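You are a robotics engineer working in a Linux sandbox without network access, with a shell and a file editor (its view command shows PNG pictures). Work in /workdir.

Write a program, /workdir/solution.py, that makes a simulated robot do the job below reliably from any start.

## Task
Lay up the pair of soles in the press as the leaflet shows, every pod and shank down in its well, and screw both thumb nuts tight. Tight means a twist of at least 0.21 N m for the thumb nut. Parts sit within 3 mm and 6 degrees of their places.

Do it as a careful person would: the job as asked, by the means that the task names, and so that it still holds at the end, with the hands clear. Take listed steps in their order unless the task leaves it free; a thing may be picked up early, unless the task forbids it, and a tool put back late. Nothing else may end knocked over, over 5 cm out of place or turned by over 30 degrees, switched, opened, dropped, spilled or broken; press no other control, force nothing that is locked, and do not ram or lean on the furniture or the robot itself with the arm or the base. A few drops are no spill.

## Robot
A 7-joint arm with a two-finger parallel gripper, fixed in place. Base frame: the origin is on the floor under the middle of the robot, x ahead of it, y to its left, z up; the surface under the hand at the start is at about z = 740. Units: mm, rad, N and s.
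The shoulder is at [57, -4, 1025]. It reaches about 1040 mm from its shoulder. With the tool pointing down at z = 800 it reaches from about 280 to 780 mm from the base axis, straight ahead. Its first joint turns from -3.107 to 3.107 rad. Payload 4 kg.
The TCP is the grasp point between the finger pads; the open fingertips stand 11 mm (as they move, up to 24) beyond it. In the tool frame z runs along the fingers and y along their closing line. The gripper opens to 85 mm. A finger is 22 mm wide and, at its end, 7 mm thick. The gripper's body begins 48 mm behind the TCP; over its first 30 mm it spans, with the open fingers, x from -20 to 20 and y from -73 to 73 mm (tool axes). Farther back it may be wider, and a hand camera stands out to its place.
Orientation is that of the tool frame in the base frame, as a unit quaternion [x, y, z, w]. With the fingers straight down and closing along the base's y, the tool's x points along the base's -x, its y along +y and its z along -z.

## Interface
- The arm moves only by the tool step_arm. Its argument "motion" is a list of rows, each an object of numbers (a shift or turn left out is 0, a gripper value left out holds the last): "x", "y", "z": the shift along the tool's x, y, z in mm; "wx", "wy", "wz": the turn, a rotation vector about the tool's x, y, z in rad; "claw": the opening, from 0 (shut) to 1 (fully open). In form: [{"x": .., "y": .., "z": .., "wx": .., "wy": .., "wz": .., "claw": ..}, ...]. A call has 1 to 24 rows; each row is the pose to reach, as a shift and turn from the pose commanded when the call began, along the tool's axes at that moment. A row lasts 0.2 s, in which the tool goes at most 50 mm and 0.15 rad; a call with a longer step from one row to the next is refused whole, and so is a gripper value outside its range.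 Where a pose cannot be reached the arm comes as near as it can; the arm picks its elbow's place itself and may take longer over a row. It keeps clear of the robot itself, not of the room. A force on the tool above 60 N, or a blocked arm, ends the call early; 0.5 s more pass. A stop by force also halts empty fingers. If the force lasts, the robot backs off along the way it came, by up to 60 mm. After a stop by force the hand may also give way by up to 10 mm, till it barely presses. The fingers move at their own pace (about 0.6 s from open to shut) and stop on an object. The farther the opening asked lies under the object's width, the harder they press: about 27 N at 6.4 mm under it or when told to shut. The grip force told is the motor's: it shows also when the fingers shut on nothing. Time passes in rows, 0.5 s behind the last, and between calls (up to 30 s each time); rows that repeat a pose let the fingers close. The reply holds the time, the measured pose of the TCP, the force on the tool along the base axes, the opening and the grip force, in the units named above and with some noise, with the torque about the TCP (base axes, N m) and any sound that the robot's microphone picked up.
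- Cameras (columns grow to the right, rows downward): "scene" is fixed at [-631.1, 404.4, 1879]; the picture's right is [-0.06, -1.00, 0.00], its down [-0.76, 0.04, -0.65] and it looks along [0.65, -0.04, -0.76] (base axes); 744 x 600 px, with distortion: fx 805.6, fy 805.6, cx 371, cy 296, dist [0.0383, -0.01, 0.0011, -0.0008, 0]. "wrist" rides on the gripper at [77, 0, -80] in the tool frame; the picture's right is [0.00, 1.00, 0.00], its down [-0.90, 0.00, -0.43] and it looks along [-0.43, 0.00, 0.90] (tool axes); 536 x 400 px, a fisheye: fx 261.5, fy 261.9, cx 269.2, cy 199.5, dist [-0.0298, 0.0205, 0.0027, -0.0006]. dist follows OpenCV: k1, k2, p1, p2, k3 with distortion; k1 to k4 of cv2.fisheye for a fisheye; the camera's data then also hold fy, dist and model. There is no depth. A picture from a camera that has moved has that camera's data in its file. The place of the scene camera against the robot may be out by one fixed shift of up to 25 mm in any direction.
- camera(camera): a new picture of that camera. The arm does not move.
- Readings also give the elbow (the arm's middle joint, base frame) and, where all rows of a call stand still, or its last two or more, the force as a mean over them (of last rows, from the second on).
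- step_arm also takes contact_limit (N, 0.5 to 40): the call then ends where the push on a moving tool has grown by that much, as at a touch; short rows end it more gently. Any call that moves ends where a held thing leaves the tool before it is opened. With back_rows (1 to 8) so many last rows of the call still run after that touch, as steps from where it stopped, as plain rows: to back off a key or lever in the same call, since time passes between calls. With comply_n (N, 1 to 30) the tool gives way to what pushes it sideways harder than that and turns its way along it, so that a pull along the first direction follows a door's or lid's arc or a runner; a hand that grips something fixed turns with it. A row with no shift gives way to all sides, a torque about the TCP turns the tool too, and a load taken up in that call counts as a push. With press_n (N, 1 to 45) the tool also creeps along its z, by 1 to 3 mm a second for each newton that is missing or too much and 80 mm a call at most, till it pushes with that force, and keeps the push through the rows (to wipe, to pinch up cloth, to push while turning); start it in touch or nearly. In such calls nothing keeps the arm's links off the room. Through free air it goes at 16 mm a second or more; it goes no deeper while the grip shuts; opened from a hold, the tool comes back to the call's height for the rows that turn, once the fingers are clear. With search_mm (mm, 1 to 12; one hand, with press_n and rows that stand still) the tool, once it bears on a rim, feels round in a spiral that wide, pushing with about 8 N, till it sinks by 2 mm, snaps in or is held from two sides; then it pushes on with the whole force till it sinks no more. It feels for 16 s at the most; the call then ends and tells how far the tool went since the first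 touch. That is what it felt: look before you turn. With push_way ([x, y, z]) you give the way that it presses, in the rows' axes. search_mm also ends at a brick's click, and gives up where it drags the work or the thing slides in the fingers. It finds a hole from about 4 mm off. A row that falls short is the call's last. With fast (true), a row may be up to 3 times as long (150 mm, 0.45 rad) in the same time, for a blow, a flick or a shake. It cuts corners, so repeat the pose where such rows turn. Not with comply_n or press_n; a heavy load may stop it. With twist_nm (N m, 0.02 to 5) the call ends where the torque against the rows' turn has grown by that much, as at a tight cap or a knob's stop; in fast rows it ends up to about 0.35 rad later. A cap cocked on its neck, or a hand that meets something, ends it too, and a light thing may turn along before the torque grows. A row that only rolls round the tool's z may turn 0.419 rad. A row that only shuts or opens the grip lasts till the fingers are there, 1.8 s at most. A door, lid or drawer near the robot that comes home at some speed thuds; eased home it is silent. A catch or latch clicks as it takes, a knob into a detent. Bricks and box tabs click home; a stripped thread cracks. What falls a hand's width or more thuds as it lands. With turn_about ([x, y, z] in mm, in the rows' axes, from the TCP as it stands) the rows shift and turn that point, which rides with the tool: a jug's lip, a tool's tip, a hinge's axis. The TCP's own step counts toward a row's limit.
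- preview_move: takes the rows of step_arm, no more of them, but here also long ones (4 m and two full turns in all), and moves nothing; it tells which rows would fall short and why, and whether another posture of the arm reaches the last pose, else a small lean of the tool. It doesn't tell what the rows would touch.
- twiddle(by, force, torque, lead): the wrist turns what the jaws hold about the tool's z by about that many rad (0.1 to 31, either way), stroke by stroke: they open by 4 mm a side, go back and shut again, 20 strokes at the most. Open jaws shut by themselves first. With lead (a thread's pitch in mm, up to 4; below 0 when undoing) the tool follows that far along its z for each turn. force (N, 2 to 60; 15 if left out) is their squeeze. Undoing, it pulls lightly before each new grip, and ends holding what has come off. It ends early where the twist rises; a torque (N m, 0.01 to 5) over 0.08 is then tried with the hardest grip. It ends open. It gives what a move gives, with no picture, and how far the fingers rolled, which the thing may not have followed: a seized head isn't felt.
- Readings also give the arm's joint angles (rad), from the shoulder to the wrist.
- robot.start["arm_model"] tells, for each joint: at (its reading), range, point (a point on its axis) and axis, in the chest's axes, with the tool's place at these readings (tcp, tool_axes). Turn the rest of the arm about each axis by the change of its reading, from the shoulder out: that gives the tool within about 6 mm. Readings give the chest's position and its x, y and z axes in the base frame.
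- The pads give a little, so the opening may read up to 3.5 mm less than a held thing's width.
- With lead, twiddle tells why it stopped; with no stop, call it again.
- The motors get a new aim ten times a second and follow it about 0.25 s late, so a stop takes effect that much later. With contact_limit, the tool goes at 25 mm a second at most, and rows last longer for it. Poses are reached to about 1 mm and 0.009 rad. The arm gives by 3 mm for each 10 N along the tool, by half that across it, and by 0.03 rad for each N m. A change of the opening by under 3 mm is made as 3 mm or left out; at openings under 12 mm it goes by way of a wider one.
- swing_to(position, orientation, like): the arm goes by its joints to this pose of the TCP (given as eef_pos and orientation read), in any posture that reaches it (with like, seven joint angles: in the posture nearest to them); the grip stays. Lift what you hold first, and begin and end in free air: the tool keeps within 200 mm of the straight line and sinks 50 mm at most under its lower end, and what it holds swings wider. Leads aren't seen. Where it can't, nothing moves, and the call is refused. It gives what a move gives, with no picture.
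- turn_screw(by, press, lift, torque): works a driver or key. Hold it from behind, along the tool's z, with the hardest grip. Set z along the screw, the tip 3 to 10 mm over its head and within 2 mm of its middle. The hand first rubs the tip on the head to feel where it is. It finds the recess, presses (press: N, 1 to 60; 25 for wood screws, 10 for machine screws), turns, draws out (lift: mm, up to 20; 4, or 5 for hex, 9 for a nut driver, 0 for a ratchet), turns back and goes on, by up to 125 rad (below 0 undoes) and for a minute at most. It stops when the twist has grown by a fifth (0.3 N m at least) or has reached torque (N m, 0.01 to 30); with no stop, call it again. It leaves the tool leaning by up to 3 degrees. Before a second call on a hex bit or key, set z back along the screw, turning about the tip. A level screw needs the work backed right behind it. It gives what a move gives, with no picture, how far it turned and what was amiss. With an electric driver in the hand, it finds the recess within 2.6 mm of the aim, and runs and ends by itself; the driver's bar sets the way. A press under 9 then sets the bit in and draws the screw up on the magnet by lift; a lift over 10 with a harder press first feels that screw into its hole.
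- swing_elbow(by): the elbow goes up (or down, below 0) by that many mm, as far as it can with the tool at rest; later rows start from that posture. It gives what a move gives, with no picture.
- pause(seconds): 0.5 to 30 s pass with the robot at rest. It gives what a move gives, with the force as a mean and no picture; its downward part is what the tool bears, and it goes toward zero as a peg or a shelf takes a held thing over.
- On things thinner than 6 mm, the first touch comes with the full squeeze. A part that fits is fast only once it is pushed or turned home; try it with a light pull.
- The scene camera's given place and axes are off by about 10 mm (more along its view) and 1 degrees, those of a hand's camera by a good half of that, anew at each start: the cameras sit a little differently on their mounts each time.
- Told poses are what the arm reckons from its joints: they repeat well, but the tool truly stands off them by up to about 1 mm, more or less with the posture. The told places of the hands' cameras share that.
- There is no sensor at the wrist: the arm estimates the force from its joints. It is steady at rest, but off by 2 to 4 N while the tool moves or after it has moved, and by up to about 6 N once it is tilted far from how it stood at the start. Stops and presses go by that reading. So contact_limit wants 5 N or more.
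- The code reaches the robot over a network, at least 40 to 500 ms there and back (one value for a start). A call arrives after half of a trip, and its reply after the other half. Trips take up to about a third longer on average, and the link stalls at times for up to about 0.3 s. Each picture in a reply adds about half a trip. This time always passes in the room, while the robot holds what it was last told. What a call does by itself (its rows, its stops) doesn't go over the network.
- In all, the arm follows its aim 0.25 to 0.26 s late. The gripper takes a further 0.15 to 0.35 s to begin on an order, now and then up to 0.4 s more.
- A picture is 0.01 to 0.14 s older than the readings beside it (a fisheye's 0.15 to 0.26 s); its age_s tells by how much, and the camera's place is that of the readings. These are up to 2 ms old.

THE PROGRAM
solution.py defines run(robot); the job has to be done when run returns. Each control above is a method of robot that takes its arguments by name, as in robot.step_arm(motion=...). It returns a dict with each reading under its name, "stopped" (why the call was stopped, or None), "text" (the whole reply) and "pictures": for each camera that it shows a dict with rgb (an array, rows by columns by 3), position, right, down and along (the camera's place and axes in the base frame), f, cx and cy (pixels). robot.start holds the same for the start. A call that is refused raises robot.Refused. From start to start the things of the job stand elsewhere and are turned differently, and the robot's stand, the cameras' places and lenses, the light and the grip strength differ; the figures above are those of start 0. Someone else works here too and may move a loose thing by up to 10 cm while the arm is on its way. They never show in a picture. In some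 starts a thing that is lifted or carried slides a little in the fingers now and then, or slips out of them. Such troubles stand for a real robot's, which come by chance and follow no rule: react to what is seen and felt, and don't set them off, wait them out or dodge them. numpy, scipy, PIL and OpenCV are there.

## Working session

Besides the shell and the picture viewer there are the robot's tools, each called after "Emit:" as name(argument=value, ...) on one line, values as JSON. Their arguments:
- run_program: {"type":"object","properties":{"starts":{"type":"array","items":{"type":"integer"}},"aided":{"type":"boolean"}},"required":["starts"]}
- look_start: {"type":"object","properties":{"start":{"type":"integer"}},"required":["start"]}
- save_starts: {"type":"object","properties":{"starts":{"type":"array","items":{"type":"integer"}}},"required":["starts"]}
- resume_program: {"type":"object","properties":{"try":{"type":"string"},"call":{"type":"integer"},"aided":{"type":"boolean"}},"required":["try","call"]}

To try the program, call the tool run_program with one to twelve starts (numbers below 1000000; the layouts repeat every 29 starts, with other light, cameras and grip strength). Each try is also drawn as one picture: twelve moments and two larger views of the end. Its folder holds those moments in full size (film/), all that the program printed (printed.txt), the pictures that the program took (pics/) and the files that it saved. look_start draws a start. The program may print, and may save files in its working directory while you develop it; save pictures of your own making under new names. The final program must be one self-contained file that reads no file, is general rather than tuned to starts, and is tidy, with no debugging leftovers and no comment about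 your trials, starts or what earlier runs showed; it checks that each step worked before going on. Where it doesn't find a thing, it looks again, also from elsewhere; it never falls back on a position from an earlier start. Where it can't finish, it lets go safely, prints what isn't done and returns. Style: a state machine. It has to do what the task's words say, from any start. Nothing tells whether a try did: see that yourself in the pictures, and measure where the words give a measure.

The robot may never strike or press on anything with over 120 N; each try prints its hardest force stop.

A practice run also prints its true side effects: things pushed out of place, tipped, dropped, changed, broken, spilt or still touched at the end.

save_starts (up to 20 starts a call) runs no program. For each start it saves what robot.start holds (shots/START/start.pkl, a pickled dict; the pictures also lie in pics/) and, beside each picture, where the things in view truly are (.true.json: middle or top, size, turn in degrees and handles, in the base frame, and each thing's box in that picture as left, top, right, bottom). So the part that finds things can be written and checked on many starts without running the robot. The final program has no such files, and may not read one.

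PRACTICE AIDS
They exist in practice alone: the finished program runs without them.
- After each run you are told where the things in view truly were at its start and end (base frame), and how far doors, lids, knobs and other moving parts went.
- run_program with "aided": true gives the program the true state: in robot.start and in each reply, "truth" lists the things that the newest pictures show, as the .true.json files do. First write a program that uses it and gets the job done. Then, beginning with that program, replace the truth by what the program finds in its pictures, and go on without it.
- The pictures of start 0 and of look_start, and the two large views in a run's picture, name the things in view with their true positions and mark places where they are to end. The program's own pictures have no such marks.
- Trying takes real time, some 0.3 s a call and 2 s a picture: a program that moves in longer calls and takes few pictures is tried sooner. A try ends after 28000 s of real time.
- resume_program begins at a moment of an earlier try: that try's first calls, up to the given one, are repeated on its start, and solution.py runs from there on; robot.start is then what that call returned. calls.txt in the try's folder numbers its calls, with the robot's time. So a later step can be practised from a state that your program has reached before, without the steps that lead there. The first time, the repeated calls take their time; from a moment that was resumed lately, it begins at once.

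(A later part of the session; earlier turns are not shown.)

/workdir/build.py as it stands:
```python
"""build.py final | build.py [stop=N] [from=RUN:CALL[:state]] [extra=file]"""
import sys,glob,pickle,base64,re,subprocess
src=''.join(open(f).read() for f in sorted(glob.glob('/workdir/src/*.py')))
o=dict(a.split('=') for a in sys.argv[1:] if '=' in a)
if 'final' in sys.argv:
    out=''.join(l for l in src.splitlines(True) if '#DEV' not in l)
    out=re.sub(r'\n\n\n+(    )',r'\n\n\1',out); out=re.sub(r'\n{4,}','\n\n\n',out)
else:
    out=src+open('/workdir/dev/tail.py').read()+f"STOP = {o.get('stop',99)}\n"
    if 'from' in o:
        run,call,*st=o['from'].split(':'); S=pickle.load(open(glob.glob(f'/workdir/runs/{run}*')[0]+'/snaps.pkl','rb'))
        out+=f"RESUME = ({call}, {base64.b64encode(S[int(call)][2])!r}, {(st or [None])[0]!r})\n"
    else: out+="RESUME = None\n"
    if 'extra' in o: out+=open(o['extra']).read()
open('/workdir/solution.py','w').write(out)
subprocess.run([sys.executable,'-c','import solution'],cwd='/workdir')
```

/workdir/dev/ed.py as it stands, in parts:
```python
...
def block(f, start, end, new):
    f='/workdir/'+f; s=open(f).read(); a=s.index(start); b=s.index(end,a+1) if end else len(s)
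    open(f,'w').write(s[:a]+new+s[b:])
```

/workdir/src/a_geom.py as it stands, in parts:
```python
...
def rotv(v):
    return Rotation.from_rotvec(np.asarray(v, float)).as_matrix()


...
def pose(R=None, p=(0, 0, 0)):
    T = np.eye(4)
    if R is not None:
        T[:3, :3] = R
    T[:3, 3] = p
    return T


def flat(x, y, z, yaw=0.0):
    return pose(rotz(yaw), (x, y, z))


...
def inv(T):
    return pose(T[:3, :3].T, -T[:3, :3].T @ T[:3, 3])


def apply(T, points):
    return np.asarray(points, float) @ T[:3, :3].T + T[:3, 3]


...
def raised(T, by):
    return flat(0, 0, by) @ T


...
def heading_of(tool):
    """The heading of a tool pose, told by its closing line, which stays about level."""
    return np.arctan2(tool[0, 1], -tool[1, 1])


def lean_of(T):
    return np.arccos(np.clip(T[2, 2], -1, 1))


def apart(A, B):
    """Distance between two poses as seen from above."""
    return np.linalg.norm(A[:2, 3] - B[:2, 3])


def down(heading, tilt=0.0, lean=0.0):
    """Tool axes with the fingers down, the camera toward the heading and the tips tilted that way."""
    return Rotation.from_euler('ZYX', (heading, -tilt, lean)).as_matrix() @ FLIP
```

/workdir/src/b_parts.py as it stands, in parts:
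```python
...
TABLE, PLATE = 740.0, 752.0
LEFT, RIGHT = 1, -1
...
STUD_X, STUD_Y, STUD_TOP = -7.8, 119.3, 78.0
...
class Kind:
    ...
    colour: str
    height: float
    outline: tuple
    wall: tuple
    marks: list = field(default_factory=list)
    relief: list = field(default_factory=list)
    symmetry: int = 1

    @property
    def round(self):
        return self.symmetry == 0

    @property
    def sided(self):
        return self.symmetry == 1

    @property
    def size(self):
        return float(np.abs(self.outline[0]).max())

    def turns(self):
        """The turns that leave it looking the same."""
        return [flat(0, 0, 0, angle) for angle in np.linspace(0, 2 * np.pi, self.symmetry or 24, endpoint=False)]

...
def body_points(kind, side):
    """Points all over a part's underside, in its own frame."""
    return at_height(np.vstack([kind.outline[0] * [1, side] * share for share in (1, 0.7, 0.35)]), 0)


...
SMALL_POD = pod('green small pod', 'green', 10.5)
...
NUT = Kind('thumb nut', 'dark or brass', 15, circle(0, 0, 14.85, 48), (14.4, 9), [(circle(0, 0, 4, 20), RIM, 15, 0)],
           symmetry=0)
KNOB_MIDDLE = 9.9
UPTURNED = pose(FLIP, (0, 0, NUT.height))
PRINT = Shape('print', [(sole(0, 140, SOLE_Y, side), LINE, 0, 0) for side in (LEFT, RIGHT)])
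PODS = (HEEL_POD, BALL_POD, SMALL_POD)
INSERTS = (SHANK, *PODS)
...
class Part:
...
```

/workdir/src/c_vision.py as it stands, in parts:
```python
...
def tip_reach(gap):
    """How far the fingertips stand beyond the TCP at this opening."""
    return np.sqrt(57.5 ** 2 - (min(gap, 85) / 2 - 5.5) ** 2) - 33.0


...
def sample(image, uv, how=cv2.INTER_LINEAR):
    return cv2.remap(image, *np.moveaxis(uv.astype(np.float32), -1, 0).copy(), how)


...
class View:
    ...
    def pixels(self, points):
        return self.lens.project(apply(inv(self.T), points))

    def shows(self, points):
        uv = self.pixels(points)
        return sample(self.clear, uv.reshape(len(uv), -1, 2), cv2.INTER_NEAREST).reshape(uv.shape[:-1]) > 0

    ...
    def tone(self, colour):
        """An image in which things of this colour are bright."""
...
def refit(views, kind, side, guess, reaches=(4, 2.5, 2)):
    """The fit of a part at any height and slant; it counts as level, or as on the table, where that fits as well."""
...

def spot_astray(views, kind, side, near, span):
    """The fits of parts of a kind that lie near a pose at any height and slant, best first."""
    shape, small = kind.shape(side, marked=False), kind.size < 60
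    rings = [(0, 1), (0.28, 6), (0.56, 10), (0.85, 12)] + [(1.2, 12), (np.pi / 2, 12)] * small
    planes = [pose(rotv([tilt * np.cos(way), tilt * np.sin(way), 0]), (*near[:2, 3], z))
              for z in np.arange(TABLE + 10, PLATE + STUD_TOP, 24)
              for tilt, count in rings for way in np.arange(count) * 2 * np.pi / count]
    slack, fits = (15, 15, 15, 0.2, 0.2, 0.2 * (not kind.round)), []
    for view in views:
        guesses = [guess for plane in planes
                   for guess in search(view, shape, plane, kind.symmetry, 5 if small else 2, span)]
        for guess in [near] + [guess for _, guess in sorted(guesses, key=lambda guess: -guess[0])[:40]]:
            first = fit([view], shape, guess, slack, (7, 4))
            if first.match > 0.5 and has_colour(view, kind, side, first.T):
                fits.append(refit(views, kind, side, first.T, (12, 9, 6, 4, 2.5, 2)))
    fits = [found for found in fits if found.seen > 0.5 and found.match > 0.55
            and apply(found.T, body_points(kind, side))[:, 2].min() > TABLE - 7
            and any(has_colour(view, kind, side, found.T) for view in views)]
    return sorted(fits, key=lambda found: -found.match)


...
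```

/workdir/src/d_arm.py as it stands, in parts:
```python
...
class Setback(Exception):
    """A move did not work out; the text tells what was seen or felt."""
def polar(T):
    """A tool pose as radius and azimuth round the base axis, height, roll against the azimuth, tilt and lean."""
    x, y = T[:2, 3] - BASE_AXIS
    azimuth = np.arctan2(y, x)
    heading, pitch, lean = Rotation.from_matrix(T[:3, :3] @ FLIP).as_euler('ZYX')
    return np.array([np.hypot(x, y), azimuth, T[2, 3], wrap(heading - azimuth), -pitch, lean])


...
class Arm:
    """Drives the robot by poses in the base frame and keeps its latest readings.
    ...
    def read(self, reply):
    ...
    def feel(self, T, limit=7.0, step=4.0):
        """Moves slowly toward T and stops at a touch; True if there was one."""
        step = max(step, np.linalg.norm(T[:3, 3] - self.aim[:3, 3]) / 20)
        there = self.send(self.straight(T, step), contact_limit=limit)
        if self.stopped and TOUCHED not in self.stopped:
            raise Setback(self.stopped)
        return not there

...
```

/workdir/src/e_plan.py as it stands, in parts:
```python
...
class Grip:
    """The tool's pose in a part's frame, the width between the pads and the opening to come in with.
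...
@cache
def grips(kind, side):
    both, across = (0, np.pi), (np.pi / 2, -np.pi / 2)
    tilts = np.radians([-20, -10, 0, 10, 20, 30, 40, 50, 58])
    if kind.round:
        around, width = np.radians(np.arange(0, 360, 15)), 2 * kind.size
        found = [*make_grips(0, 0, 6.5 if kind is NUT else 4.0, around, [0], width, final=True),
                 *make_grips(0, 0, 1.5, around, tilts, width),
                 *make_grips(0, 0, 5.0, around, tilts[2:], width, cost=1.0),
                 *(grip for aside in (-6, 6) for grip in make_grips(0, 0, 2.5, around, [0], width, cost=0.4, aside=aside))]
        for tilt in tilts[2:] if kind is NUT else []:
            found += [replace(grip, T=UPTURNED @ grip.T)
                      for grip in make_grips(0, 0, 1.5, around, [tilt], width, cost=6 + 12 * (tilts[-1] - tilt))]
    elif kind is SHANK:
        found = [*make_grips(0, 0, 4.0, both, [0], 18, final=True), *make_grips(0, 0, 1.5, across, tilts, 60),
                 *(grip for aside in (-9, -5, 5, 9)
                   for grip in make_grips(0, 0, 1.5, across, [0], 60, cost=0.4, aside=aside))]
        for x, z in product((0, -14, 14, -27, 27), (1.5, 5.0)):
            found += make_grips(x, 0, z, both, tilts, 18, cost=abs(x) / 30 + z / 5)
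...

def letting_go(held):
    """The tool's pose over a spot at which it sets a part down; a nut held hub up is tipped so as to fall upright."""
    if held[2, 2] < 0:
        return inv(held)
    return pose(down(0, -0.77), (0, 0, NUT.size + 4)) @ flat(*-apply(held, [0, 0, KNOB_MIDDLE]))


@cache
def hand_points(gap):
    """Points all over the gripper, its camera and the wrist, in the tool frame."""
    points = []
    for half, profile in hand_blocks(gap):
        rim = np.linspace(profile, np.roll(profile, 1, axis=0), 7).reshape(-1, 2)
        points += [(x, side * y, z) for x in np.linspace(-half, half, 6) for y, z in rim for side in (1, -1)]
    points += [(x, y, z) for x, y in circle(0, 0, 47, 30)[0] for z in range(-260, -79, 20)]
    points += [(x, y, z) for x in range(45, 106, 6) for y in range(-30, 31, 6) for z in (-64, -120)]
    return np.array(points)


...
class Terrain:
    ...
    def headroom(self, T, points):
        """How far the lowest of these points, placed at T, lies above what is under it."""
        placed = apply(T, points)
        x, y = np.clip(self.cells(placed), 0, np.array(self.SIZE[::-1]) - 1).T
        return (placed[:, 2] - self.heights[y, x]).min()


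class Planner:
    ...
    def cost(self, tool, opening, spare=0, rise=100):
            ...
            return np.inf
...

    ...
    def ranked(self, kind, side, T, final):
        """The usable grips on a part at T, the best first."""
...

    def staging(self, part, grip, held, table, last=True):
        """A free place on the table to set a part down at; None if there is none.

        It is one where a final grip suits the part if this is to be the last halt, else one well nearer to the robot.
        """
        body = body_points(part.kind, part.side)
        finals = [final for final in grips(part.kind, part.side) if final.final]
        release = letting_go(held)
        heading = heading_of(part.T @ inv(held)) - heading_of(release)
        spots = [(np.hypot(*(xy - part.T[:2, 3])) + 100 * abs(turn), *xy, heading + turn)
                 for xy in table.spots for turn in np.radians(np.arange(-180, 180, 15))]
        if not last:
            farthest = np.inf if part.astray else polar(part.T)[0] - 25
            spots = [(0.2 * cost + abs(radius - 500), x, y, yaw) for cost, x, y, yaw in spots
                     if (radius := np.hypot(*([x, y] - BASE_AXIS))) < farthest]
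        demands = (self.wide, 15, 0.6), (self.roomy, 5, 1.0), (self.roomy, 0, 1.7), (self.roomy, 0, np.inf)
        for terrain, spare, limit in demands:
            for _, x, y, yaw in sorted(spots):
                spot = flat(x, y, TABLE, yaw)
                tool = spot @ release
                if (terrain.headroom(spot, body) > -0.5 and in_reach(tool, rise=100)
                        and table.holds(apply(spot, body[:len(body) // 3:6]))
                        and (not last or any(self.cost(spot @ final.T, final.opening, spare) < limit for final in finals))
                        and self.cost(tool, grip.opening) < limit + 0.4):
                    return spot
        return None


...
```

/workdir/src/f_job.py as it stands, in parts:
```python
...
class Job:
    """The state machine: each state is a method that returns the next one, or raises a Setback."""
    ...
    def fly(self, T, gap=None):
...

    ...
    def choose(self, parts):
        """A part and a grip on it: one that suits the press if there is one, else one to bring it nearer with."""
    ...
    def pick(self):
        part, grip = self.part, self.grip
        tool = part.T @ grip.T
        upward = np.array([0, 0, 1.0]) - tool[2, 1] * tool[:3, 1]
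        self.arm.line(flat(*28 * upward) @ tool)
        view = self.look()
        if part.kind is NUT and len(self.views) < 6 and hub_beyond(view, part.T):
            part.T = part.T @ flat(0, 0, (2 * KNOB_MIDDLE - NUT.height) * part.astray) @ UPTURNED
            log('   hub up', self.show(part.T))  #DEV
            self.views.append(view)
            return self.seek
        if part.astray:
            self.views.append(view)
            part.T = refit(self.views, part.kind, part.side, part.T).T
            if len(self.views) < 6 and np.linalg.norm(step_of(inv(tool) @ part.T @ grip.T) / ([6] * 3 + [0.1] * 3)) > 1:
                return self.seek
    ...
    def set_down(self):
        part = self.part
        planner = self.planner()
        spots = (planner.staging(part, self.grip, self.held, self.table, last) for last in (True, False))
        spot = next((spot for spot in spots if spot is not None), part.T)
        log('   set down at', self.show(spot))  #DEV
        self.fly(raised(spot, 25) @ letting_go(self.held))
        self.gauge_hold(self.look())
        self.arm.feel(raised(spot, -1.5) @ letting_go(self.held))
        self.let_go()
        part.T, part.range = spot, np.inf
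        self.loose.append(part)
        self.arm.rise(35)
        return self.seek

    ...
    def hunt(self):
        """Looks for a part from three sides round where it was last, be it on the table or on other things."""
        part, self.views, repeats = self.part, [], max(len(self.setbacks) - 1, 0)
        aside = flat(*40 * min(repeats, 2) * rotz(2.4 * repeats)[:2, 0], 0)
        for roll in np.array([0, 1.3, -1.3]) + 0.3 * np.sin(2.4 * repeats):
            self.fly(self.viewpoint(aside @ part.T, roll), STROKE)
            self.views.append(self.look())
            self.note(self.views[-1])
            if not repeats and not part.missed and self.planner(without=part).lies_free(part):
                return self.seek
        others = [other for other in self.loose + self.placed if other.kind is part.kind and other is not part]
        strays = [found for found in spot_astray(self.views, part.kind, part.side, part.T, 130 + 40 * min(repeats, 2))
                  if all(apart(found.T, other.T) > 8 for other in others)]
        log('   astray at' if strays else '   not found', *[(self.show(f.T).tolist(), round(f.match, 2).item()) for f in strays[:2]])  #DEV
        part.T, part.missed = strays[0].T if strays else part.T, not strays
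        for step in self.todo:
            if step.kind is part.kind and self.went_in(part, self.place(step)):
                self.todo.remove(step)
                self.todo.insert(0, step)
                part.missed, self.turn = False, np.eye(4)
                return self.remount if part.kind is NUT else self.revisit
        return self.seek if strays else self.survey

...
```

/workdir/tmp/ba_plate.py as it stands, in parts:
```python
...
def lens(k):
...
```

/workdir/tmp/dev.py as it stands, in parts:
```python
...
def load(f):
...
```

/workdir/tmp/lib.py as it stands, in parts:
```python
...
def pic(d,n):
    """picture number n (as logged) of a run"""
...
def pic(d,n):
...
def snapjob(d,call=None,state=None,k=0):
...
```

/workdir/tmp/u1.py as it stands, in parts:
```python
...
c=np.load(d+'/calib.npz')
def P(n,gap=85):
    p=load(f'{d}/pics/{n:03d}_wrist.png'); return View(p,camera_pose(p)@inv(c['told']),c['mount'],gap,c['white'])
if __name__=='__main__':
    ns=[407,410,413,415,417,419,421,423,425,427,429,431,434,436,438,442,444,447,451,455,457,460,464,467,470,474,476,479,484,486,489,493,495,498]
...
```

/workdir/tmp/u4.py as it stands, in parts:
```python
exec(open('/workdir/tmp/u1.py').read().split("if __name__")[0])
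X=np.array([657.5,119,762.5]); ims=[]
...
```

View /workdir/tmp/a.png

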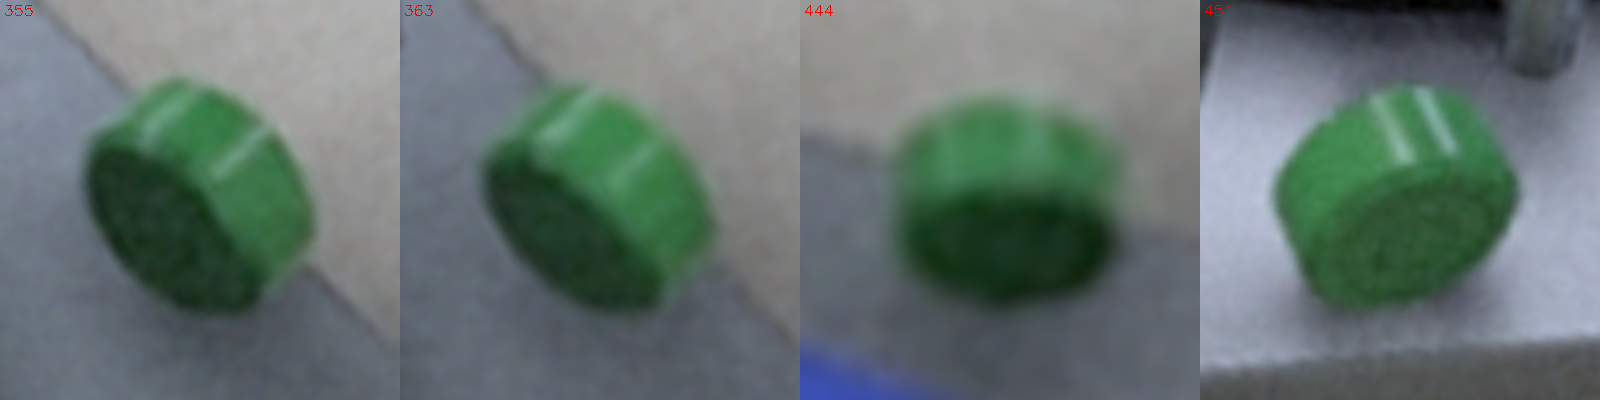

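```bash
cd /workdir && cp -r src src_v1 && python - <<'E'
from dev.ed import *
sub('src/c_vision.py','''def spot_astray(views, kind, side, near, span):
    """The fits of parts of a kind that lie near a pose at any height and slant, best first."""
    shape, small = kind.shape(side, marked=False), kind.size < 60
    rings = [(0, 1), (0.28, 6), (0.56, 10), (0.85, 12)] + [(1.2, 12), (np.pi / 2, 12)] * small
    planes = [pose(rotv([tilt * np.cos(way), tilt * np.sin(way), 0]), (*near[:2, 3], z))
              for z in np.arange(TABLE + 10, PLATE + STUD_TOP, 24)
              for tilt, count in rings for way in np.arange(count) * 2 * np.pi / count]
''','''def patches(views, kind, near, span):
    """Points near a pose at which the views agree on a patch of a round part's colour and size, the plainest first."""
    grid = np.moveaxis(np.mgrid[-span:span:4, -span:span:4, 4:80:4], 0, -1) + (*near[:2, 3], TABLE)
    points, scores = grid.reshape(-1, *grid.shape[2:]), []
    for view in views:
        radius = kind.size * view.lens.focal[0] / np.linalg.norm((view.T - near)[:3, 3])
        inner, outer = (cv2.GaussianBlur(view.tone(kind.colour), (0, 0), share * radius) for share in (0.35, 1.5))
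        scores.append(np.maximum(sample(inner - outer, view.pixels(points)), 0) * view.shows(points))
    score = np.sort(scores, axis=0)[:-1].sum(0).reshape(grid.shape[:3])
    peaks = (score == maximum_filter(score, (7, 7, 15))) & (score > 0.1)
    return grid[peaks][np.argsort(-score[peaks])]


def spot_astray(views, kind, side, near, span):
    """The fits of parts of a kind that lie near a pose at any height and slant, best first."""
    shape, small = kind.shape(side, marked=False), kind.size < 60
    rings = [(0, 1), (0.28, 6), (0.56, 10), (0.85, 12)] + [(1.2, 12), (np.pi / 2, 12)] * small
    slants = [rotv([tilt * np.cos(way), tilt * np.sin(way), 0])
              for tilt, count in rings for way in np.arange(count) * 2 * np.pi / count]
    planes = [pose(R, (*near[:2, 3], z)) for z in np.arange(TABLE + 10, PLATE + STUD_TOP, 24) for R in slants]
''')
E
grep -n "def spot_astray" -A24 src/c_vision.py; cat > tmp/u5.py <<'E'
exec(open('/workdir/tmp/u1.py').read().split("if __name__")[0])
for ns in [(311,313,316),(367,370,373),(405,407,410),(442,444,447),(455,457,460),(464,467,470),(474,476,479),(484,486,489),(493,495,498)]:
    vs=[P(n) for n in ns]; t=time.time()
    p=patches(vs,SMALL_POD,c['press']@flat(40,90,-12),130)
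    print(ns,apply(inv(c['press']),p).round().astype(int).tolist()[:9],round(time.time()-t,2))
E
python tmp/u5.py; grep -h "astray at\|lost at" runs/027_start1/log.txt | head -20; grep -n "astray at" src/f_job.py
```

```text
394:def spot_astray(views, kind, side, near, span):
395-    """The fits of parts of a kind that lie near a pose at any height and slant, best first."""
396-    shape, small = kind.shape(side, marked=False), kind.size < 60
397-    rings = [(0, 1), (0.28, 6), (0.56, 10), (0.85, 12)] + [(1.2, 12), (np.pi / 2, 12)] * small
398-    slants = [rotv([tilt * np.cos(way), tilt * np.sin(way), 0])
399-              for tilt, count in rings for way in np.arange(count) * 2 * np.pi / count]
400-    planes = [pose(R, (*near[:2, 3], z)) for z in np.arange(TABLE + 10, PLATE + STUD_TOP, 24) for R in slants]
401-    slack, fits = (15, 15, 15, 0.2, 0.2, 0.2 * (not kind.round)), []
402-    for view in views:
403-        guesses = [guess for plane in planes
404-                   for guess in search(view, shape, plane, kind.symmetry, 5 if small else 2, span)]
405-        for guess in [near] + [guess for _, guess in sorted(guesses, key=lambda guess: -guess[0])[:40]]:
406-            first = fit([view], shape, guess, slack, (7, 4))
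407-            if first.match > 0.5 and has_colour(view, kind, side, first.T):
408-                fits.append(refit(views, kind, side, first.T, (12, 9, 6, 4, 2.5, 2)))
409-    fits = [found for found in fits if found.seen > 0.5 and found.match > 0.55
410-            and apply(found.T, body_points(kind, side))[:, 2].min() > TABLE - 7
411-            and any(has_colour(view, kind, side, found.T) for view in views)]
412-    return sorted(fits, key=lambda found: -found.match)
413-
414-
415-def calibrate(views, mount, press):
416-    """Finds where the camera truly sits on the hand, and the press, from views of the printed outlines.
417-
418-    The views are put right; the third result is the match of the one that agrees least.
(311, 313, 316) [[42, 72, 20], [54, 124, 12], [-66, 56, 24], [-54, -40, 48], [10, 60, 24], [-26, 60, 24], [58, -40, 64], [74, 8, 16], [46, 12, 24]] 0.05
(367, 370, 373) [[42, 72, 20], [54, 124, 12], [86, 52, 36], [-66, 56, 24], [-54, -40, 48], [10, 60, 24], [-26, 60, 24], [58, -40, 64], [74, 8, 20]] 0.05
(405, 407, 410) [[42, 72, 16], [54, 124, 12], [-74, 52, 12], [-54, -40, 48], [86, 52, 32], [10, 60, 24], [-30, 60, 20], [50, -40, 64], [46, 12, 24]] 0.05
(442, 444, 447) [[86, 48, 24], [46, 76, 24], [54, 124, 12], [-78, 60, 8], [10, 64, 24], [-30, 64, 20], [-58, -40, 40], [42, -8, 4], [-66, -24, 64]] 0.05
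(455, 457, 460) [[54, 124, 8], [82, 48, 20], [46, 76, 28], [-54, 76, 56], [-54, -36, 44], [50, -40, 52], [10, 64, 28], [-90, 56, 4], [30, 16, 24]] 0.05
(464, 467, 470) [[86, 48, 16], [46, 72, 20], [58, 124, 8], [-66, -40, 44], [-82, 60, 20], [10, 60, 20], [-34, 60, 16], [38, -40, 60], [42, 12, 20]] 0.05
(474, 476, 479) [[46, 76, 32], [54, 124, 16], [82, 52, 32], [-58, 60, 36], [10, 64, 24], [-26, 64, 24], [-42, -40, 56], [74, 12, 24], [46, 16, 32]] 0.05
(484, 486, 489) [[54, 124, 8], [46, 76, 28], [-70, 48, 16], [46, -40, 52], [10, 64, 28], [-30, 60, 20], [82, 44, 16], [-54, -36, 44], [-90, 100, 56]] 0.05
(493, 495, 498) [[42, 76, 24], [54, 124, 12], [82, 52, 32], [-82, 60, 0], [-58, -40, 52], [10, 60, 24], [-30, 60, 24], [50, -40, 64], [46, 12, 24]] 0.05
 15    lost at [-100.2  191.3   18.3   -0.3   -0.1    4.7] 65.9
 24    lost at [-107.3  -65.2   48.1   -0.1   -0.1   -1.3] 66.4
 27    astray at ([-146.3, -109.3, 10.1, 17.7, -9.2, -12.9], 0.92) ([-146.3, -109.3, 10.1, 17.7, -9.2, -12.9], 0.92)
 38    lost at [-126.4    7.7   48.    -0.2    0.1    0.7] 66.4
 41    astray at ([-160.3, -85.8, 0.4, 5.7, -5.2, -24.3], 0.9) ([-160.3, -85.8, 0.4, 5.7, -5.2, -24.3], 0.9)
 52    lost at [-60.5 -51.7  47.6  -0.    0.3  -0.1] 65.9
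 55    astray at ([-136.6, -17.1, 15.2, -0.8, -15.4, 14.3], 0.8) ([-136.6, -17.1, 15.1, -0.7, -15.4, 14.3], 0.8)
 66    lost at [-90.  242.6   2.7   0.2  -0.3  63.1] 32.1
 75    lost at [-150.1 -439.7   -2.4    0.2    0.4   -1.7] 32.1
 84    lost at [-82.5  82.6  42.9   0.1   0.   58. ] 51.7
 93    lost at [-131.9 -185.2    5.3   -0.4    0.1   -4.8] 51.7
102    lost at [ 48.1  39.2  42.4   0.    0.1 -30.3] 39.6
105    astray at ([83.3, 62.0, 26.4, 16.9, -14.6, -45.8], 0.93) ([83.6, 62.4, 26.7, 22.5, -14.0, -47.3], 0.91)
511:        log('   astray at' if strays else '   not found', *[(self.show(f.T).tolist(), round(f.match, 2).item()) for f in strays[:2]])  #DEV
```

```bash
cd /workdir && python - <<'E'
from dev.ed import *
sub('src/c_vision.py','''def spot_astray(views, kind, side, near, span):
    """The fits of parts of a kind that lie near a pose at any height and slant, best first."""
''','''def spot_astray(views, kind, side, near, span, known):
    """The fits of parts of a kind, other than the known ones, that lie near a pose at any height and slant, best first."""
''','''    fits = [found for found in fits if found.seen > 0.5 and found.match > 0.55
''','''    points = [pose(p=point) for point in patches(views, kind, near, span)] if kind.round else []
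    for T, R in product([T for T in points if all(apart(T, other) > 8 for other in known)][:4], slants):
        fits.append(refit(views, kind, side, T @ pose(R) @ flat(0, 0, -kind.middle), (9, 6, 4, 2.5, 2)))
    fits = [found for found in fits if found.seen > 0.5 and found.match > 0.55
            and all(apart(found.T, other) > 8 for other in known)
''')
sub('src/b_parts.py','''    def turns(self):
''','''    @property
    def middle(self):
        """The height of the middle of its wall."""
        return self.wall[0] - (self.wall[1] or self.height) / 2

    def turns(self):
''','KNOB_MIDDLE = 9.9\n','')
sub('src/f_job.py','''        others = [other for other in self.loose + self.placed if other.kind is part.kind and other is not part]
        strays = [found for found in spot_astray(self.views, part.kind, part.side, part.T, 130 + 40 * min(repeats, 2))
                  if all(apart(found.T, other.T) > 8 for other in others)]
''','''        others = [other.T for other in self.loose + self.placed if other.kind is part.kind and other is not part]
        strays = spot_astray(self.views, part.kind, part.side, part.T, 130 + 40 * min(repeats, 2), others)
''','2 * KNOB_MIDDLE','2 * NUT.middle','letting_go(self.held))\n        self.gauge','letting_go(part.kind, self.held))\n        self.gauge','-1.5) @ letting_go(self.held)','-1.5) @ letting_go(part.kind, self.held)')
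sub('src/e_plan.py','''@cache
def grips(kind, side):
''','''def edge_grips(kind, headings, width):
    """Grips for a small part that stands on its edge, with the fingertips just beyond its middle."""
    for heading, tilt, aside in product(headings, np.radians([-110, -90, -70, 70, 90, 110]), (0, -8, 8)):
        T = pose(down(heading, tilt), (0, 0, kind.middle)) @ flat(-aside, 0, 4 - tip_reach(width))
        for room, extra in ((14, 0.0), (7, 0.5)):
            yield Grip(T, width, width + room, False, 4 + extra + abs(aside) / 8)


@cache
def grips(kind, side):
''','''cost=0.4, aside=aside))]
        for tilt in tilts[2:] if''','''cost=0.4, aside=aside)),
                 *edge_grips(kind, around, width)]
        for tilt in tilts[2:] if''','release = letting_go(held)','release = letting_go(part.kind, held)')
block('src/e_plan.py','def letting_go(held):','@cache\ndef hand_points','''def letting_go(kind, held):
    """The tool's pose over a spot at which it sets a part down; one held on edge or hub up is tipped to fall upright."""
    if held[2, 2] < -0.43:
        return inv(held)
    T = pose(down(heading_of(inv(held)), 0.77 if held[0, 2] > 0.3 else -0.77)) @ flat(*-apply(held, [0, 0, kind.middle]))
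    tips = apply(T, [(x, 0, tip_reach(0)) for x in (-11, 11)])
    return raised(T, 4 + max(kind.outline[0][:, 1].max(), -tips[:, 2].min()))


''')
E
grep -n "def letting_go" -B3 -A14 src/e_plan.py; grep -n KNOB src/*.py
cat > tmp/u6.py <<'E'
exec(open('/workdir/tmp/u1.py').read().split("if __name__")[0])
S=pickle.load(open('runs/045_start161/snaps.pkl','rb'))
k=[k for k,v in S.items() if v[0]=='seek'][-1]; job=snapjob('runs/045_start161',k)
known=[p.T for p in job.placed if p.kind is SMALL_POD]
for ns in [(311,313,316),(367,370,373),(405,407,410),(442,444,447),(455,457,460),(464,467,470),(474,476,479),(484,486,489),(493,495,498)]:
    vs=[P(n) for n in ns]; t=time.time()
    fs=spot_astray(vs,SMALL_POD,LEFT,c['press']@flat(40,90,-12),130,known); f=fs[0]; L=inv(c['press'])@f.T
    part=Part(SMALL_POD,LEFT,f.T); job.loose=[p for p in job.loose if p.kind is not SMALL_POD]+[part]
    try: g=job.choose([part])[1]; o=np.degrees(polar(f.T@g.T)[3:]).round(),g.opening,round(g.T[2,2],2)
    except Setback as e: o=e
    print(ns,apply(L,[0,0,5]).round(1),L[:3,2].round(2),round(f.match,2),o,round(time.time()-t))
E
python tmp/u6.py
```

```text
79-    return found
80-
81-
82:def letting_go(kind, held):
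83-    """The tool's pose over a spot at which it sets a part down; one held on edge or hub up is tipped to fall upright."""
84-    if held[2, 2] < -0.43:
85-        return inv(held)
86-    T = pose(down(heading_of(inv(held)), 0.77 if held[0, 2] > 0.3 else -0.77)) @ flat(*-apply(held, [0, 0, kind.middle]))
87-    tips = apply(T, [(x, 0, tip_reach(0)) for x in (-11, 11)])
88-    return raised(T, 4 + max(kind.outline[0][:, 1].max(), -tips[:, 2].min()))
89-
90-
91-@cache
92-def hand_points(gap):
93-    """Points all over the gripper, its camera and the wrist, in the tool frame."""
94-    points = []
95-    for half, profile in hand_blocks(gap):
96-        rim = np.linspace(profile, np.roll(profile, 1, axis=0), 7).reshape(-1, 2)
   stage with [-1.434  0.092 -0.228] 20.7 True
(311, 313, 316) [ 53.3 124.1   9.5] [ 0.34 -0.93  0.09] 0.98 (array([-82.,   5., -13.]), 34.7, np.float64(-0.0)) 20
   stage with [-1.416 -0.249  0.038] 20.7 True
(367, 370, 373) [ 53.3 124.1  10.3] [ 0.34 -0.94  0.1 ] 0.99 (array([-81., -14.,   2.]), 27.7, np.float64(-0.34)) 20
   stage with [-1.526 -0.297 -0.007] 20.7 True
(405, 407, 410) [ 52.9 123.8   9.8] [ 0.24 -0.97  0.05] 0.94 (array([-87., -17.,  -0.]), 34.7, np.float64(-0.34)) 19
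(442, 444, 447) [84.7 50.  23.2] [0.03 0.3  0.95] 1.0 the hand cannot get at it 20
   stage with [1.55  0.002 0.136] 20.7 True
(455, 457, 460) [ 52.7 124.    9.6] [ 0.18 -0.98 -0.  ] 0.94 (array([89.,  0.,  8.]), 34.7, np.float64(-0.0)) 18
   stage with [-0.609  0.064  0.065] 20.7 True
(464, 467, 470) [84.7 48.8 23.9] [ 0.21 -0.2   0.96] 0.99 (array([-35.,   4.,   4.]), 34.7, np.float64(-0.94)) 19
   stage with [ 1.542 -0.008  0.003] 20.7 True
(474, 476, 479) [ 52.6 124.4  10. ] [ 0.17 -0.99  0.01] 0.94 (array([88., -0.,  0.]), 34.7, np.float64(-0.0)) 21
   stage with [ 1.689 -0.448  0.213] 20.7 True
(484, 486, 489) [ 52.6 123.8   9.9] [-0.23  0.97  0.1 ] 1.0 (array([ 97., -26.,  12.]), 34.7, np.float64(-0.53)) 20
(493, 495, 498) [84.7 49.  23.3] [-0.03  0.35  0.94] 0.98 the hand cannot get at it 20
```

```bash
cd /workdir && cat > tmp/u7.py <<'E'
exec(open('/workdir/tmp/lib.py').read())
S=pickle.load(open('runs/045_start161/snaps.pkl','rb'))
for k in [k for k,v in S.items() if k>225]:
    job=snapjob('runs/045_start161',k); print(k,S[k][0],len(job.placed),[apply(inv(job.press),p.T[:3,3]).round().tolist() for p in job.placed if p.kind is SMALL_POD])
E
python tmp/u7.py; cat > tmp/u8.py <<'E'
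exec(open('/workdir/tmp/lib.py').read())
old={}
for _f in sorted(glob.glob('/workdir/src_v1/*.py'))[:3]: exec(compile(open(_f).read(),_f,'exec'),old)
ds=sorted(glob.glob('runs/027_*')+glob.glob('runs/03[0-9]_*')+glob.glob('runs/04[015]_*'))
for d in ds[int(sys.argv[1])::2]:
    if not os.path.exists(d+'/snaps.pkl'): continue
    S=pickle.load(open(d+'/snaps.pkl','rb'))
    calls=[l.split() for l in open(d+'/calls.txt')]
    cams=[int(l[0]) for l in calls if l[-1]=='camera']
    for k,v in S.items():
        if v[0]!='hunt': continue
        try: job=snapjob(d,k)
        except Exception as e: print(d,k,'err',e); continue
        part=job.part
        if not part.kind.round: continue
        n=sum(c<=k for c in cams)
        nxt=min([x for x in S if x>k],default=10**6)
        if sum(k<c<=nxt for c in cams)<3: continue
        vs=[pic(d,n+i) for i in (1,2,3)]
        known=[o.T for o in job.loose+job.placed if o.kind is part.kind and o is not part]
        fs=spot_astray(vs,part.kind,LEFT,part.T,130,known)
        _p=patches; patches=lambda *a:[]
        fo=spot_astray(vs,part.kind,LEFT,part.T,130,known); patches=_p
        sh=lambda fs:'-' if not fs else f"{apply(inv(job.press)@fs[0].T,[0,0,part.kind.middle]).round()} lean {np.degrees(lean_of(fs[0].T)):.0f} m {fs[0].match:.2f}"
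        print(d[5:],k,part.kind.name,'OLD',sh(fo),'NEW',sh(fs),flush=True)
E
(OMP_NUM_THREADS=1 timeout 560 python tmp/u8.py 0 > tmp/o0.txt 2>&1 & OMP_NUM_THREADS=1 timeout 560 python tmp/u8.py 1 > tmp/o1.txt 2>&1; wait); cat tmp/o0.txt tmp/o1.txt
```

```text
227 tick_off 9 []
229 pick 10 []
234 carry 10 []
236 align 10 []
238 seat 10 []
240 tamp 10 []
243 check 10 []
245 tick_off 10 []
247 pick 11 [[44.0, 73.0, 15.0]]
252 carry 11 [[44.0, 73.0, 15.0]]
253 recover 11 [[44.0, 73.0, 15.0]]
255 hunt 11 [[44.0, 73.0, 15.0]]
257 seek 11 [[44.0, 73.0, 15.0]]
259 pick 11 [[44.0, 73.0, 15.0]]
264 carry 11 [[44.0, 73.0, 15.0]]
266 align 11 [[44.0, 73.0, 15.0]]
268 seat 11 [[44.0, 73.0, 15.0]]
270 tamp 11 [[44.0, 73.0, 15.0]]
273 check 11 [[44.0, 73.0, 15.0]]
275 tick_off 11 [[44.0, 73.0, 15.0]]
277 pick 12 [[44.0, 73.0, 15.0], [44.0, -74.0, 15.0]]
282 carry 12 [[44.0, 73.0, 15.0], [44.0, -74.0, 15.0]]
284 align 12 [[44.0, 73.0, 15.0], [44.0, -74.0, 15.0]]
286 seat 12 [[44.0, 73.0, 15.0], [44.0, -74.0, 15.0]]
287 recover 12 [[44.0, 73.0, 15.0], [44.0, -74.0, 15.0]]
289 hunt 12 [[44.0, 73.0, 15.0], [44.0, -74.0, 15.0]]
296 revisit 12 [[44.0, 73.0, 15.0], [44.0, -74.0, 15.0]]
297 tamp 12 [[44.0, 73.0, 15.0], [44.0, -74.0, 15.0]]
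300 check 12 [[44.0, 73.0, 15.0], [44.0, -74.0, 15.0]]
302 tick_off 12 [[44.0, 73.0, 15.0], [44.0, -74.0, 15.0]]
304 pick 13 [[44.0, 73.0, 15.0], [44.0, -74.0, 15.0], [84.0, 46.0, 15.0]]
309 carry 13 [[44.0, 73.0, 15.0], [44.0, -74.0, 15.0], [84.0, 46.0, 15.0]]
311 align 13 [[44.0, 73.0, 15.0], [44.0, -74.0, 15.0], [84.0, 46.0, 15.0]]
313 seat 13 [[44.0, 73.0, 15.0], [44.0, -74.0, 15.0], [84.0, 46.0, 15.0]]
315 tamp 13 [[44.0, 73.0, 15.0], [44.0, -74.0, 15.0], [84.0, 46.0, 15.0]]
318 check 13 [[44.0, 73.0, 15.0], [44.0, -74.0, 15.0], [84.0, 46.0, 15.0]]
320 tick_off 13 [[44.0, 73.0, 15.0], [44.0, -74.0, 15.0], [84.0, 46.0, 15.0]]
030_start14 201 red ball pod OLD [ 33. 118.   4.] lean 0 m 0.95 NEW [ 33. 118.   4.] lean 0 m 0.95
030_start22 453 thumb nut OLD - NEW [46. -8. 23.] lean 89 m 0.64
030_start22 497 thumb nut OLD [-160. -273.   -2.] lean 0 m 1.00 NEW [-160. -273.   -2.] lean 0 m 1.00
030_start22 525 thumb nut OLD - NEW [ 74. -11.  27.] lean 78 m 0.77
030_start22 561 thumb nut OLD - NEW [-56. -18.  23.] lean 83 m 0.73
030_start22 596 thumb nut OLD - NEW [ -9. 123.  64.] lean 65 m 0.67
030_start22 631 thumb nut OLD - NEW [-52.  90.  23.] lean 101 m 0.65
030_start22 666 thumb nut OLD - NEW [-59. -20.  18.] lean 84 m 0.67
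Traceback (most recent call last):
  File "/workdir/tmp/u8.py", line 19, in <module>
    vs=[pic(d,n+i) for i in (1,2,3)]
        ~~~^^^^^^^
  File "<string>", line 70, in pic
IndexError: list index out of range
030_start2 470 thumb nut OLD [  -8. -119.   66.] lean 6 m 0.90 NEW [  -8. -119.   66.] lean 6 m 0.90
030_start52 447 thumb nut OLD [-55.  39.  48.] lean 53 m 0.90 NEW [-55.  39.  48.] lean 53 m 0.90
Traceback (most recent call last):
  File "/workdir/tmp/u8.py", line 19, in <module>
    vs=[pic(d,n+i) for i in (1,2,3)]
        ~~~^^^^^^^
  File "<string>", line 70, in pic
IndexError: list index out of range
```

```bash
cd /workdir && python - <<'E'
from dev.ed import *
sub('src/c_vision.py','''        fits.append(refit(views, kind, side, T @ pose(R) @ flat(0, 0, -kind.middle), (9, 6, 4, 2.5, 2)))
''','''        found = refit(views, kind, side, T @ pose(R) @ flat(0, 0, -kind.middle), (9, 6, 4, 2.5, 2))
        if kind in PODS or found.match > 0.85:
            fits.append(found)
''')
sub('tmp/u8.py','''        vs=[pic(d,n+i) for i in (1,2,3)]
''','''        try: vs=[pic(d,n+i) for i in (1,2,3)]
        except IndexError: continue
''',"glob.glob('runs/027_*')+glob.glob('runs/03[0-9]_*')","glob.glob('runs/02[789]_*')+glob.glob('runs/03[1-9]_*')")
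E
ls runs/027_start1 runs/038_start100; (OMP_NUM_THREADS=1 timeout 570 python tmp/u8.py 0 > tmp/o0.txt 2>&1 & OMP_NUM_THREADS=1 timeout 570 python tmp/u8.py 1 > tmp/o1.txt 2>&1; wait); cat tmp/o0.txt tmp/o1.txt | cut -c1-150
```

```text
runs/027_start1:
calib.npz
log.txt
pics
printed.txt
solution.py

runs/038_start100:
calib.npz
calls.txt
film
film.png
log.txt
looks.pkl
pics
printed.txt
snaps.pkl
solution.py
029_start50 144 yellow heel pod OLD [-74. -56.  20.] lean 17 m 0.98 NEW [-74. -56.  20.] lean 17 m 0.98
029_start53 145 yellow heel pod OLD [-213.  237.   -7.] lean 0 m 0.99 NEW [-213.  237.   -7.] lean 0 m 0.99
038_start101 252 green small pod OLD [  59. -146.   -8.] lean 7 m 0.94 NEW [  59. -146.   -8.] lean 7 m 0.94
038_start101 261 green small pod OLD [  60. -147.   -7.] lean 0 m 0.94 NEW [  60. -147.   -7.] lean 0 m 0.94
038_start109 272 green small pod OLD - NEW -
028_start40 257 green small pod OLD [ 51. 172.  -7.] lean 0 m 1.00 NEW [ 51. 172.  -7.] lean 0 m 1.00
029_start55 412 thumb nut OLD [ -8. 119.  71.] lean 0 m 0.78 NEW [ -8. 119.  71.] lean 0 m 0.78
029_start55 428 thumb nut OLD [ -8. 119.  71.] lean 0 m 0.70 NEW [ -8. 119.  71.] lean 0 m 0.70
029_start55 444 thumb nut OLD [ -8. 120.  70.] lean 0 m 0.94 NEW [ -8. 120.  70.] lean 0 m 0.94
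029_start55 460 thumb nut OLD [ -8. 119.  70.] lean 46 m 0.80 NEW [ -8. 119.  70.] lean 46 m 0.80
029_start55 479 thumb nut OLD [ -7. 120.  71.] lean 0 m 0.72 NEW [ -7. 120.  71.] lean 0 m 0.72
029_start55 495 thumb nut OLD [ -8. 120.  71.] lean 0 m 0.86 NEW [ -8. 120.  71.] lean 0 m 0.86
029_start55 514 thumb nut OLD [ -7. 120.  71.] lean 0 m 0.74 NEW [ -7. 120.  71.] lean 0 m 0.74
029_start55 531 thumb nut OLD [ -7. 120.  72.] lean 28 m 0.83 NEW [ -7. 120.  72.] lean 28 m 0.83
```

```bash
cd /workdir && python - <<'E'
import glob,os
d='runs/044_start161'
fs=sorted(glob.glob(d+'/pics/*wrist.png')); cams=[int(l.split()[0]) for l in open(d+'/calls.txt') if l.split()[-1]=='camera']
print(len(fs),len(cams)); i=[os.path.basename(f)[:3] for f in fs].index('363'); print(cams[i-1])
E
cat > dev/x4.py <<'E'
_work = Job.work
def work(self):
    self.arm = Arm(self.robot)
    self.loose = [p for p in self.loose if p.kind is not SMALL_POD]
    self.part = Part(SMALL_POD, LEFT, self.press @ flat(45, 85, -12), missed=True); self.loose.append(self.part)
    self.setbacks = ['x']; self.resume_at = self.hunt
    _work(self)
Job.work = work
E
python build.py stop=14 from=045:304 extra=dev/x4.py
```

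```text
155 154
312
```

Emit:
resume_program(try="044_start161", call=312)

```text
start 161: the program ran to its end; ended at 712 s after 20 calls; force stops 0; side effects: none; picture: runs/046_start161/film.png
truly, at the start (base frame, mm): left outsole middle [610.0, 201.0, 744.0], turned -88.0 degrees; left midsole middle [605.0, -323.0, 748.0], turned -92.0 degrees; left press board middle [673.0, 469.0, 752.0], turned -61.0 degrees; yellow heel pod middle [513.0, 298.0, 745.0], turned 5.0 degrees; red ball pod middle [488.0, 532.0, 745.0], turned 49.0 degrees; green small pod middle [460.0, 410.0, 745.0], turned 171.0 degrees; green small pod middle [436.0, 347.0, 745.0], turned -142.0 degrees; white arch shank middle [426.0, 285.0, 745.0], turned -30.0 degrees; right outsole middle [605.0, -214.0, 744.0], turned -94.0 degrees; right midsole middle [771.0, 305.0, 748.0], turned 86.0 degrees; right press board middle [746.0, -483.0, 752.0], turned -123.0 degrees; yellow heel pod middle [450.0, -283.0, 745.0], turned 71.0 degrees; red ball pod middle [464.0, -434.0, 745.0], turned -64.0 degrees; green small pod middle [414.0, -177.0, 745.0], turned 92.0 degrees; green small pod middle [371.0, -292.0, 745.0], turned -127.0 degrees; white arch shank middle [505.0, -501.0, 745.0], turned -179.0 degrees
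truly, at the end (base frame, mm): left outsole middle [604.0, 50.0, 756.0], turned -91.0 degrees; left midsole middle [604.0, 50.0, 769.0], turned -90.0 degrees; left press board middle [673.0, 469.0, 752.0], turned -61.0 degrees; yellow heel pod middle [513.0, 297.0, 745.0], turned 5.0 degrees; red ball pod middle [652.0, -43.0, 772.0], turned 38.0 degrees; green small pod middle [460.0, 410.0, 745.0], turned 171.0 degrees; green small pod middle [687.0, -53.0, 772.0], turned 169.0 degrees; white arch shank middle [426.0, 285.0, 745.0], turned -30.0 degrees; right outsole middle [605.0, -60.0, 756.0], turned -90.0 degrees; right midsole middle [604.0, -60.0, 768.0], turned -90.0 degrees; right press board middle [746.0, -483.0, 752.0], turned -123.0 degrees; yellow heel pod middle [532.0, -62.0, 772.0], turned 56.0 degrees; red ball pod middle [464.0, -434.0, 745.0], turned -65.0 degrees; green small pod middle [414.0, -177.0, 745.0], turned 92.0 degrees; green small pod middle [648.0, -79.0, 772.0], turned -49.0 degrees; white arch shank middle [594.0, -66.0, 777.0], turned -90.0 degrees
```

```bash
cd /workdir && cut -c1-170 runs/046_start161/log.txt | tail -12; cat > dev/edge.py <<'E'

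# ---- practice only: stand small parts on their edges on purpose
_choose, _set_down, DONE, TIPPING, RNG = Job.choose, Job.set_down, set(), [False], []
EDGE_KINDS = INSERTS
def choose(self, parts):
    if not RNG: RNG.append(np.random.default_rng(int(self.press[0, 3] * 1000)))
    part, grip = _choose(self, parts)
    TIPPING[0] = False
    if part.kind in EDGE_KINDS and grip.final and len(self.placed) not in DONE:
        steep = [g for g in self.planner().ranked(part.kind, LEFT, part.T, False)
                 if 0.5 < -g.T[2, 2] < 0.66 and g.width > 20 and apply(g.T, [11, 0, 24])[2] > 0]
        if steep: grip, TIPPING[0] = steep[0], True
    return part, grip
def set_down(self):
    if not TIPPING[0]: return _set_down(self)
    TIPPING[0] = False; DONE.add(len(self.placed))
    part, rng, planner = self.part, RNG[0], self.planner()
    r = part.kind.outline[0][:, 1].max()
    tilt = np.arccos(-self.held[2, 2]) - np.pi / 2
    for k in range(3000):
        x, y = rng.uniform(-140, 120), rng.uniform(-170, 170)
        centre = apply(self.press, [x, y, 0]); centre[2] = 0
        floor = -planner.tight.headroom(np.eye(4), centre[None])
        centre[2] = floor + r + 3
        tool = pose(down(rng.uniform(-3.1, 3.1), tilt), centre) @ flat(*-apply(self.held, [0, 0, 5]))
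        body = np.vstack([body_points(part.kind, LEFT) + [0, 0, z] for z in (0, 10)])
        if planner.tight.headroom(tool @ self.held, body) > 1 and planner.cost(tool, self.grip.width + 10) < 1.8: break
    else: return _set_down(self)
    self.fly(raised(tool, 25)); self.arm.feel(raised(tool, -2.5), 6)
    lost = self.arm.T @ self.held
    self.arm.grip(self.arm.gap + 11)
    raise Setback('STOOD at %s' % apply(inv(self.press) @ lost, [0, 0, 5]).round())
Job.choose, Job.set_down = choose, set_down
PATIENCE = 6
E
python build.py stop=14 extra=dev/edge.py
```

```text
  1    missed green small pod [ 45.  85. -12.   0.   0.   0.]
  1    new green small pod [-142.8  414.3  -12.     0.     0.     0.1] 1. 1
  1    new green small pod [-167.3  351.5  -12.     0.     0.     0.1] 1. 0
  1 == green small pod (right) [-167.3  351.5  -12.     0.     0.     0.1] r 512.8
  3    confirm [-168.6  350.7  -12.     0.     0.     0.1] ([-169.0, 350.6, -12.0, 0.0, 0.0, 0.1], 1.0)
  4    shut 20.7 24.4 moved [ 0.24 -1.35  0.  ] 0.85 0.96 [ 0.27 -0.56] J [ 0.74 -0.18]
  4    goal cost 0.03 0.
  5    in hand [0.1  0.15 0.05] [-0.   -0.16 -0.  ] 0.85 0.91
  5    midsole [  1.5 -55.2   0.1] [  0.3 -54.7   0.2] 0.5 0.8
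  5    seat 5.45 [-0.31 -0.06  5.45  0.19  0.07 -0.  ] [-2.6 -0.9 -0.7]
  5    tamp -1.34
```

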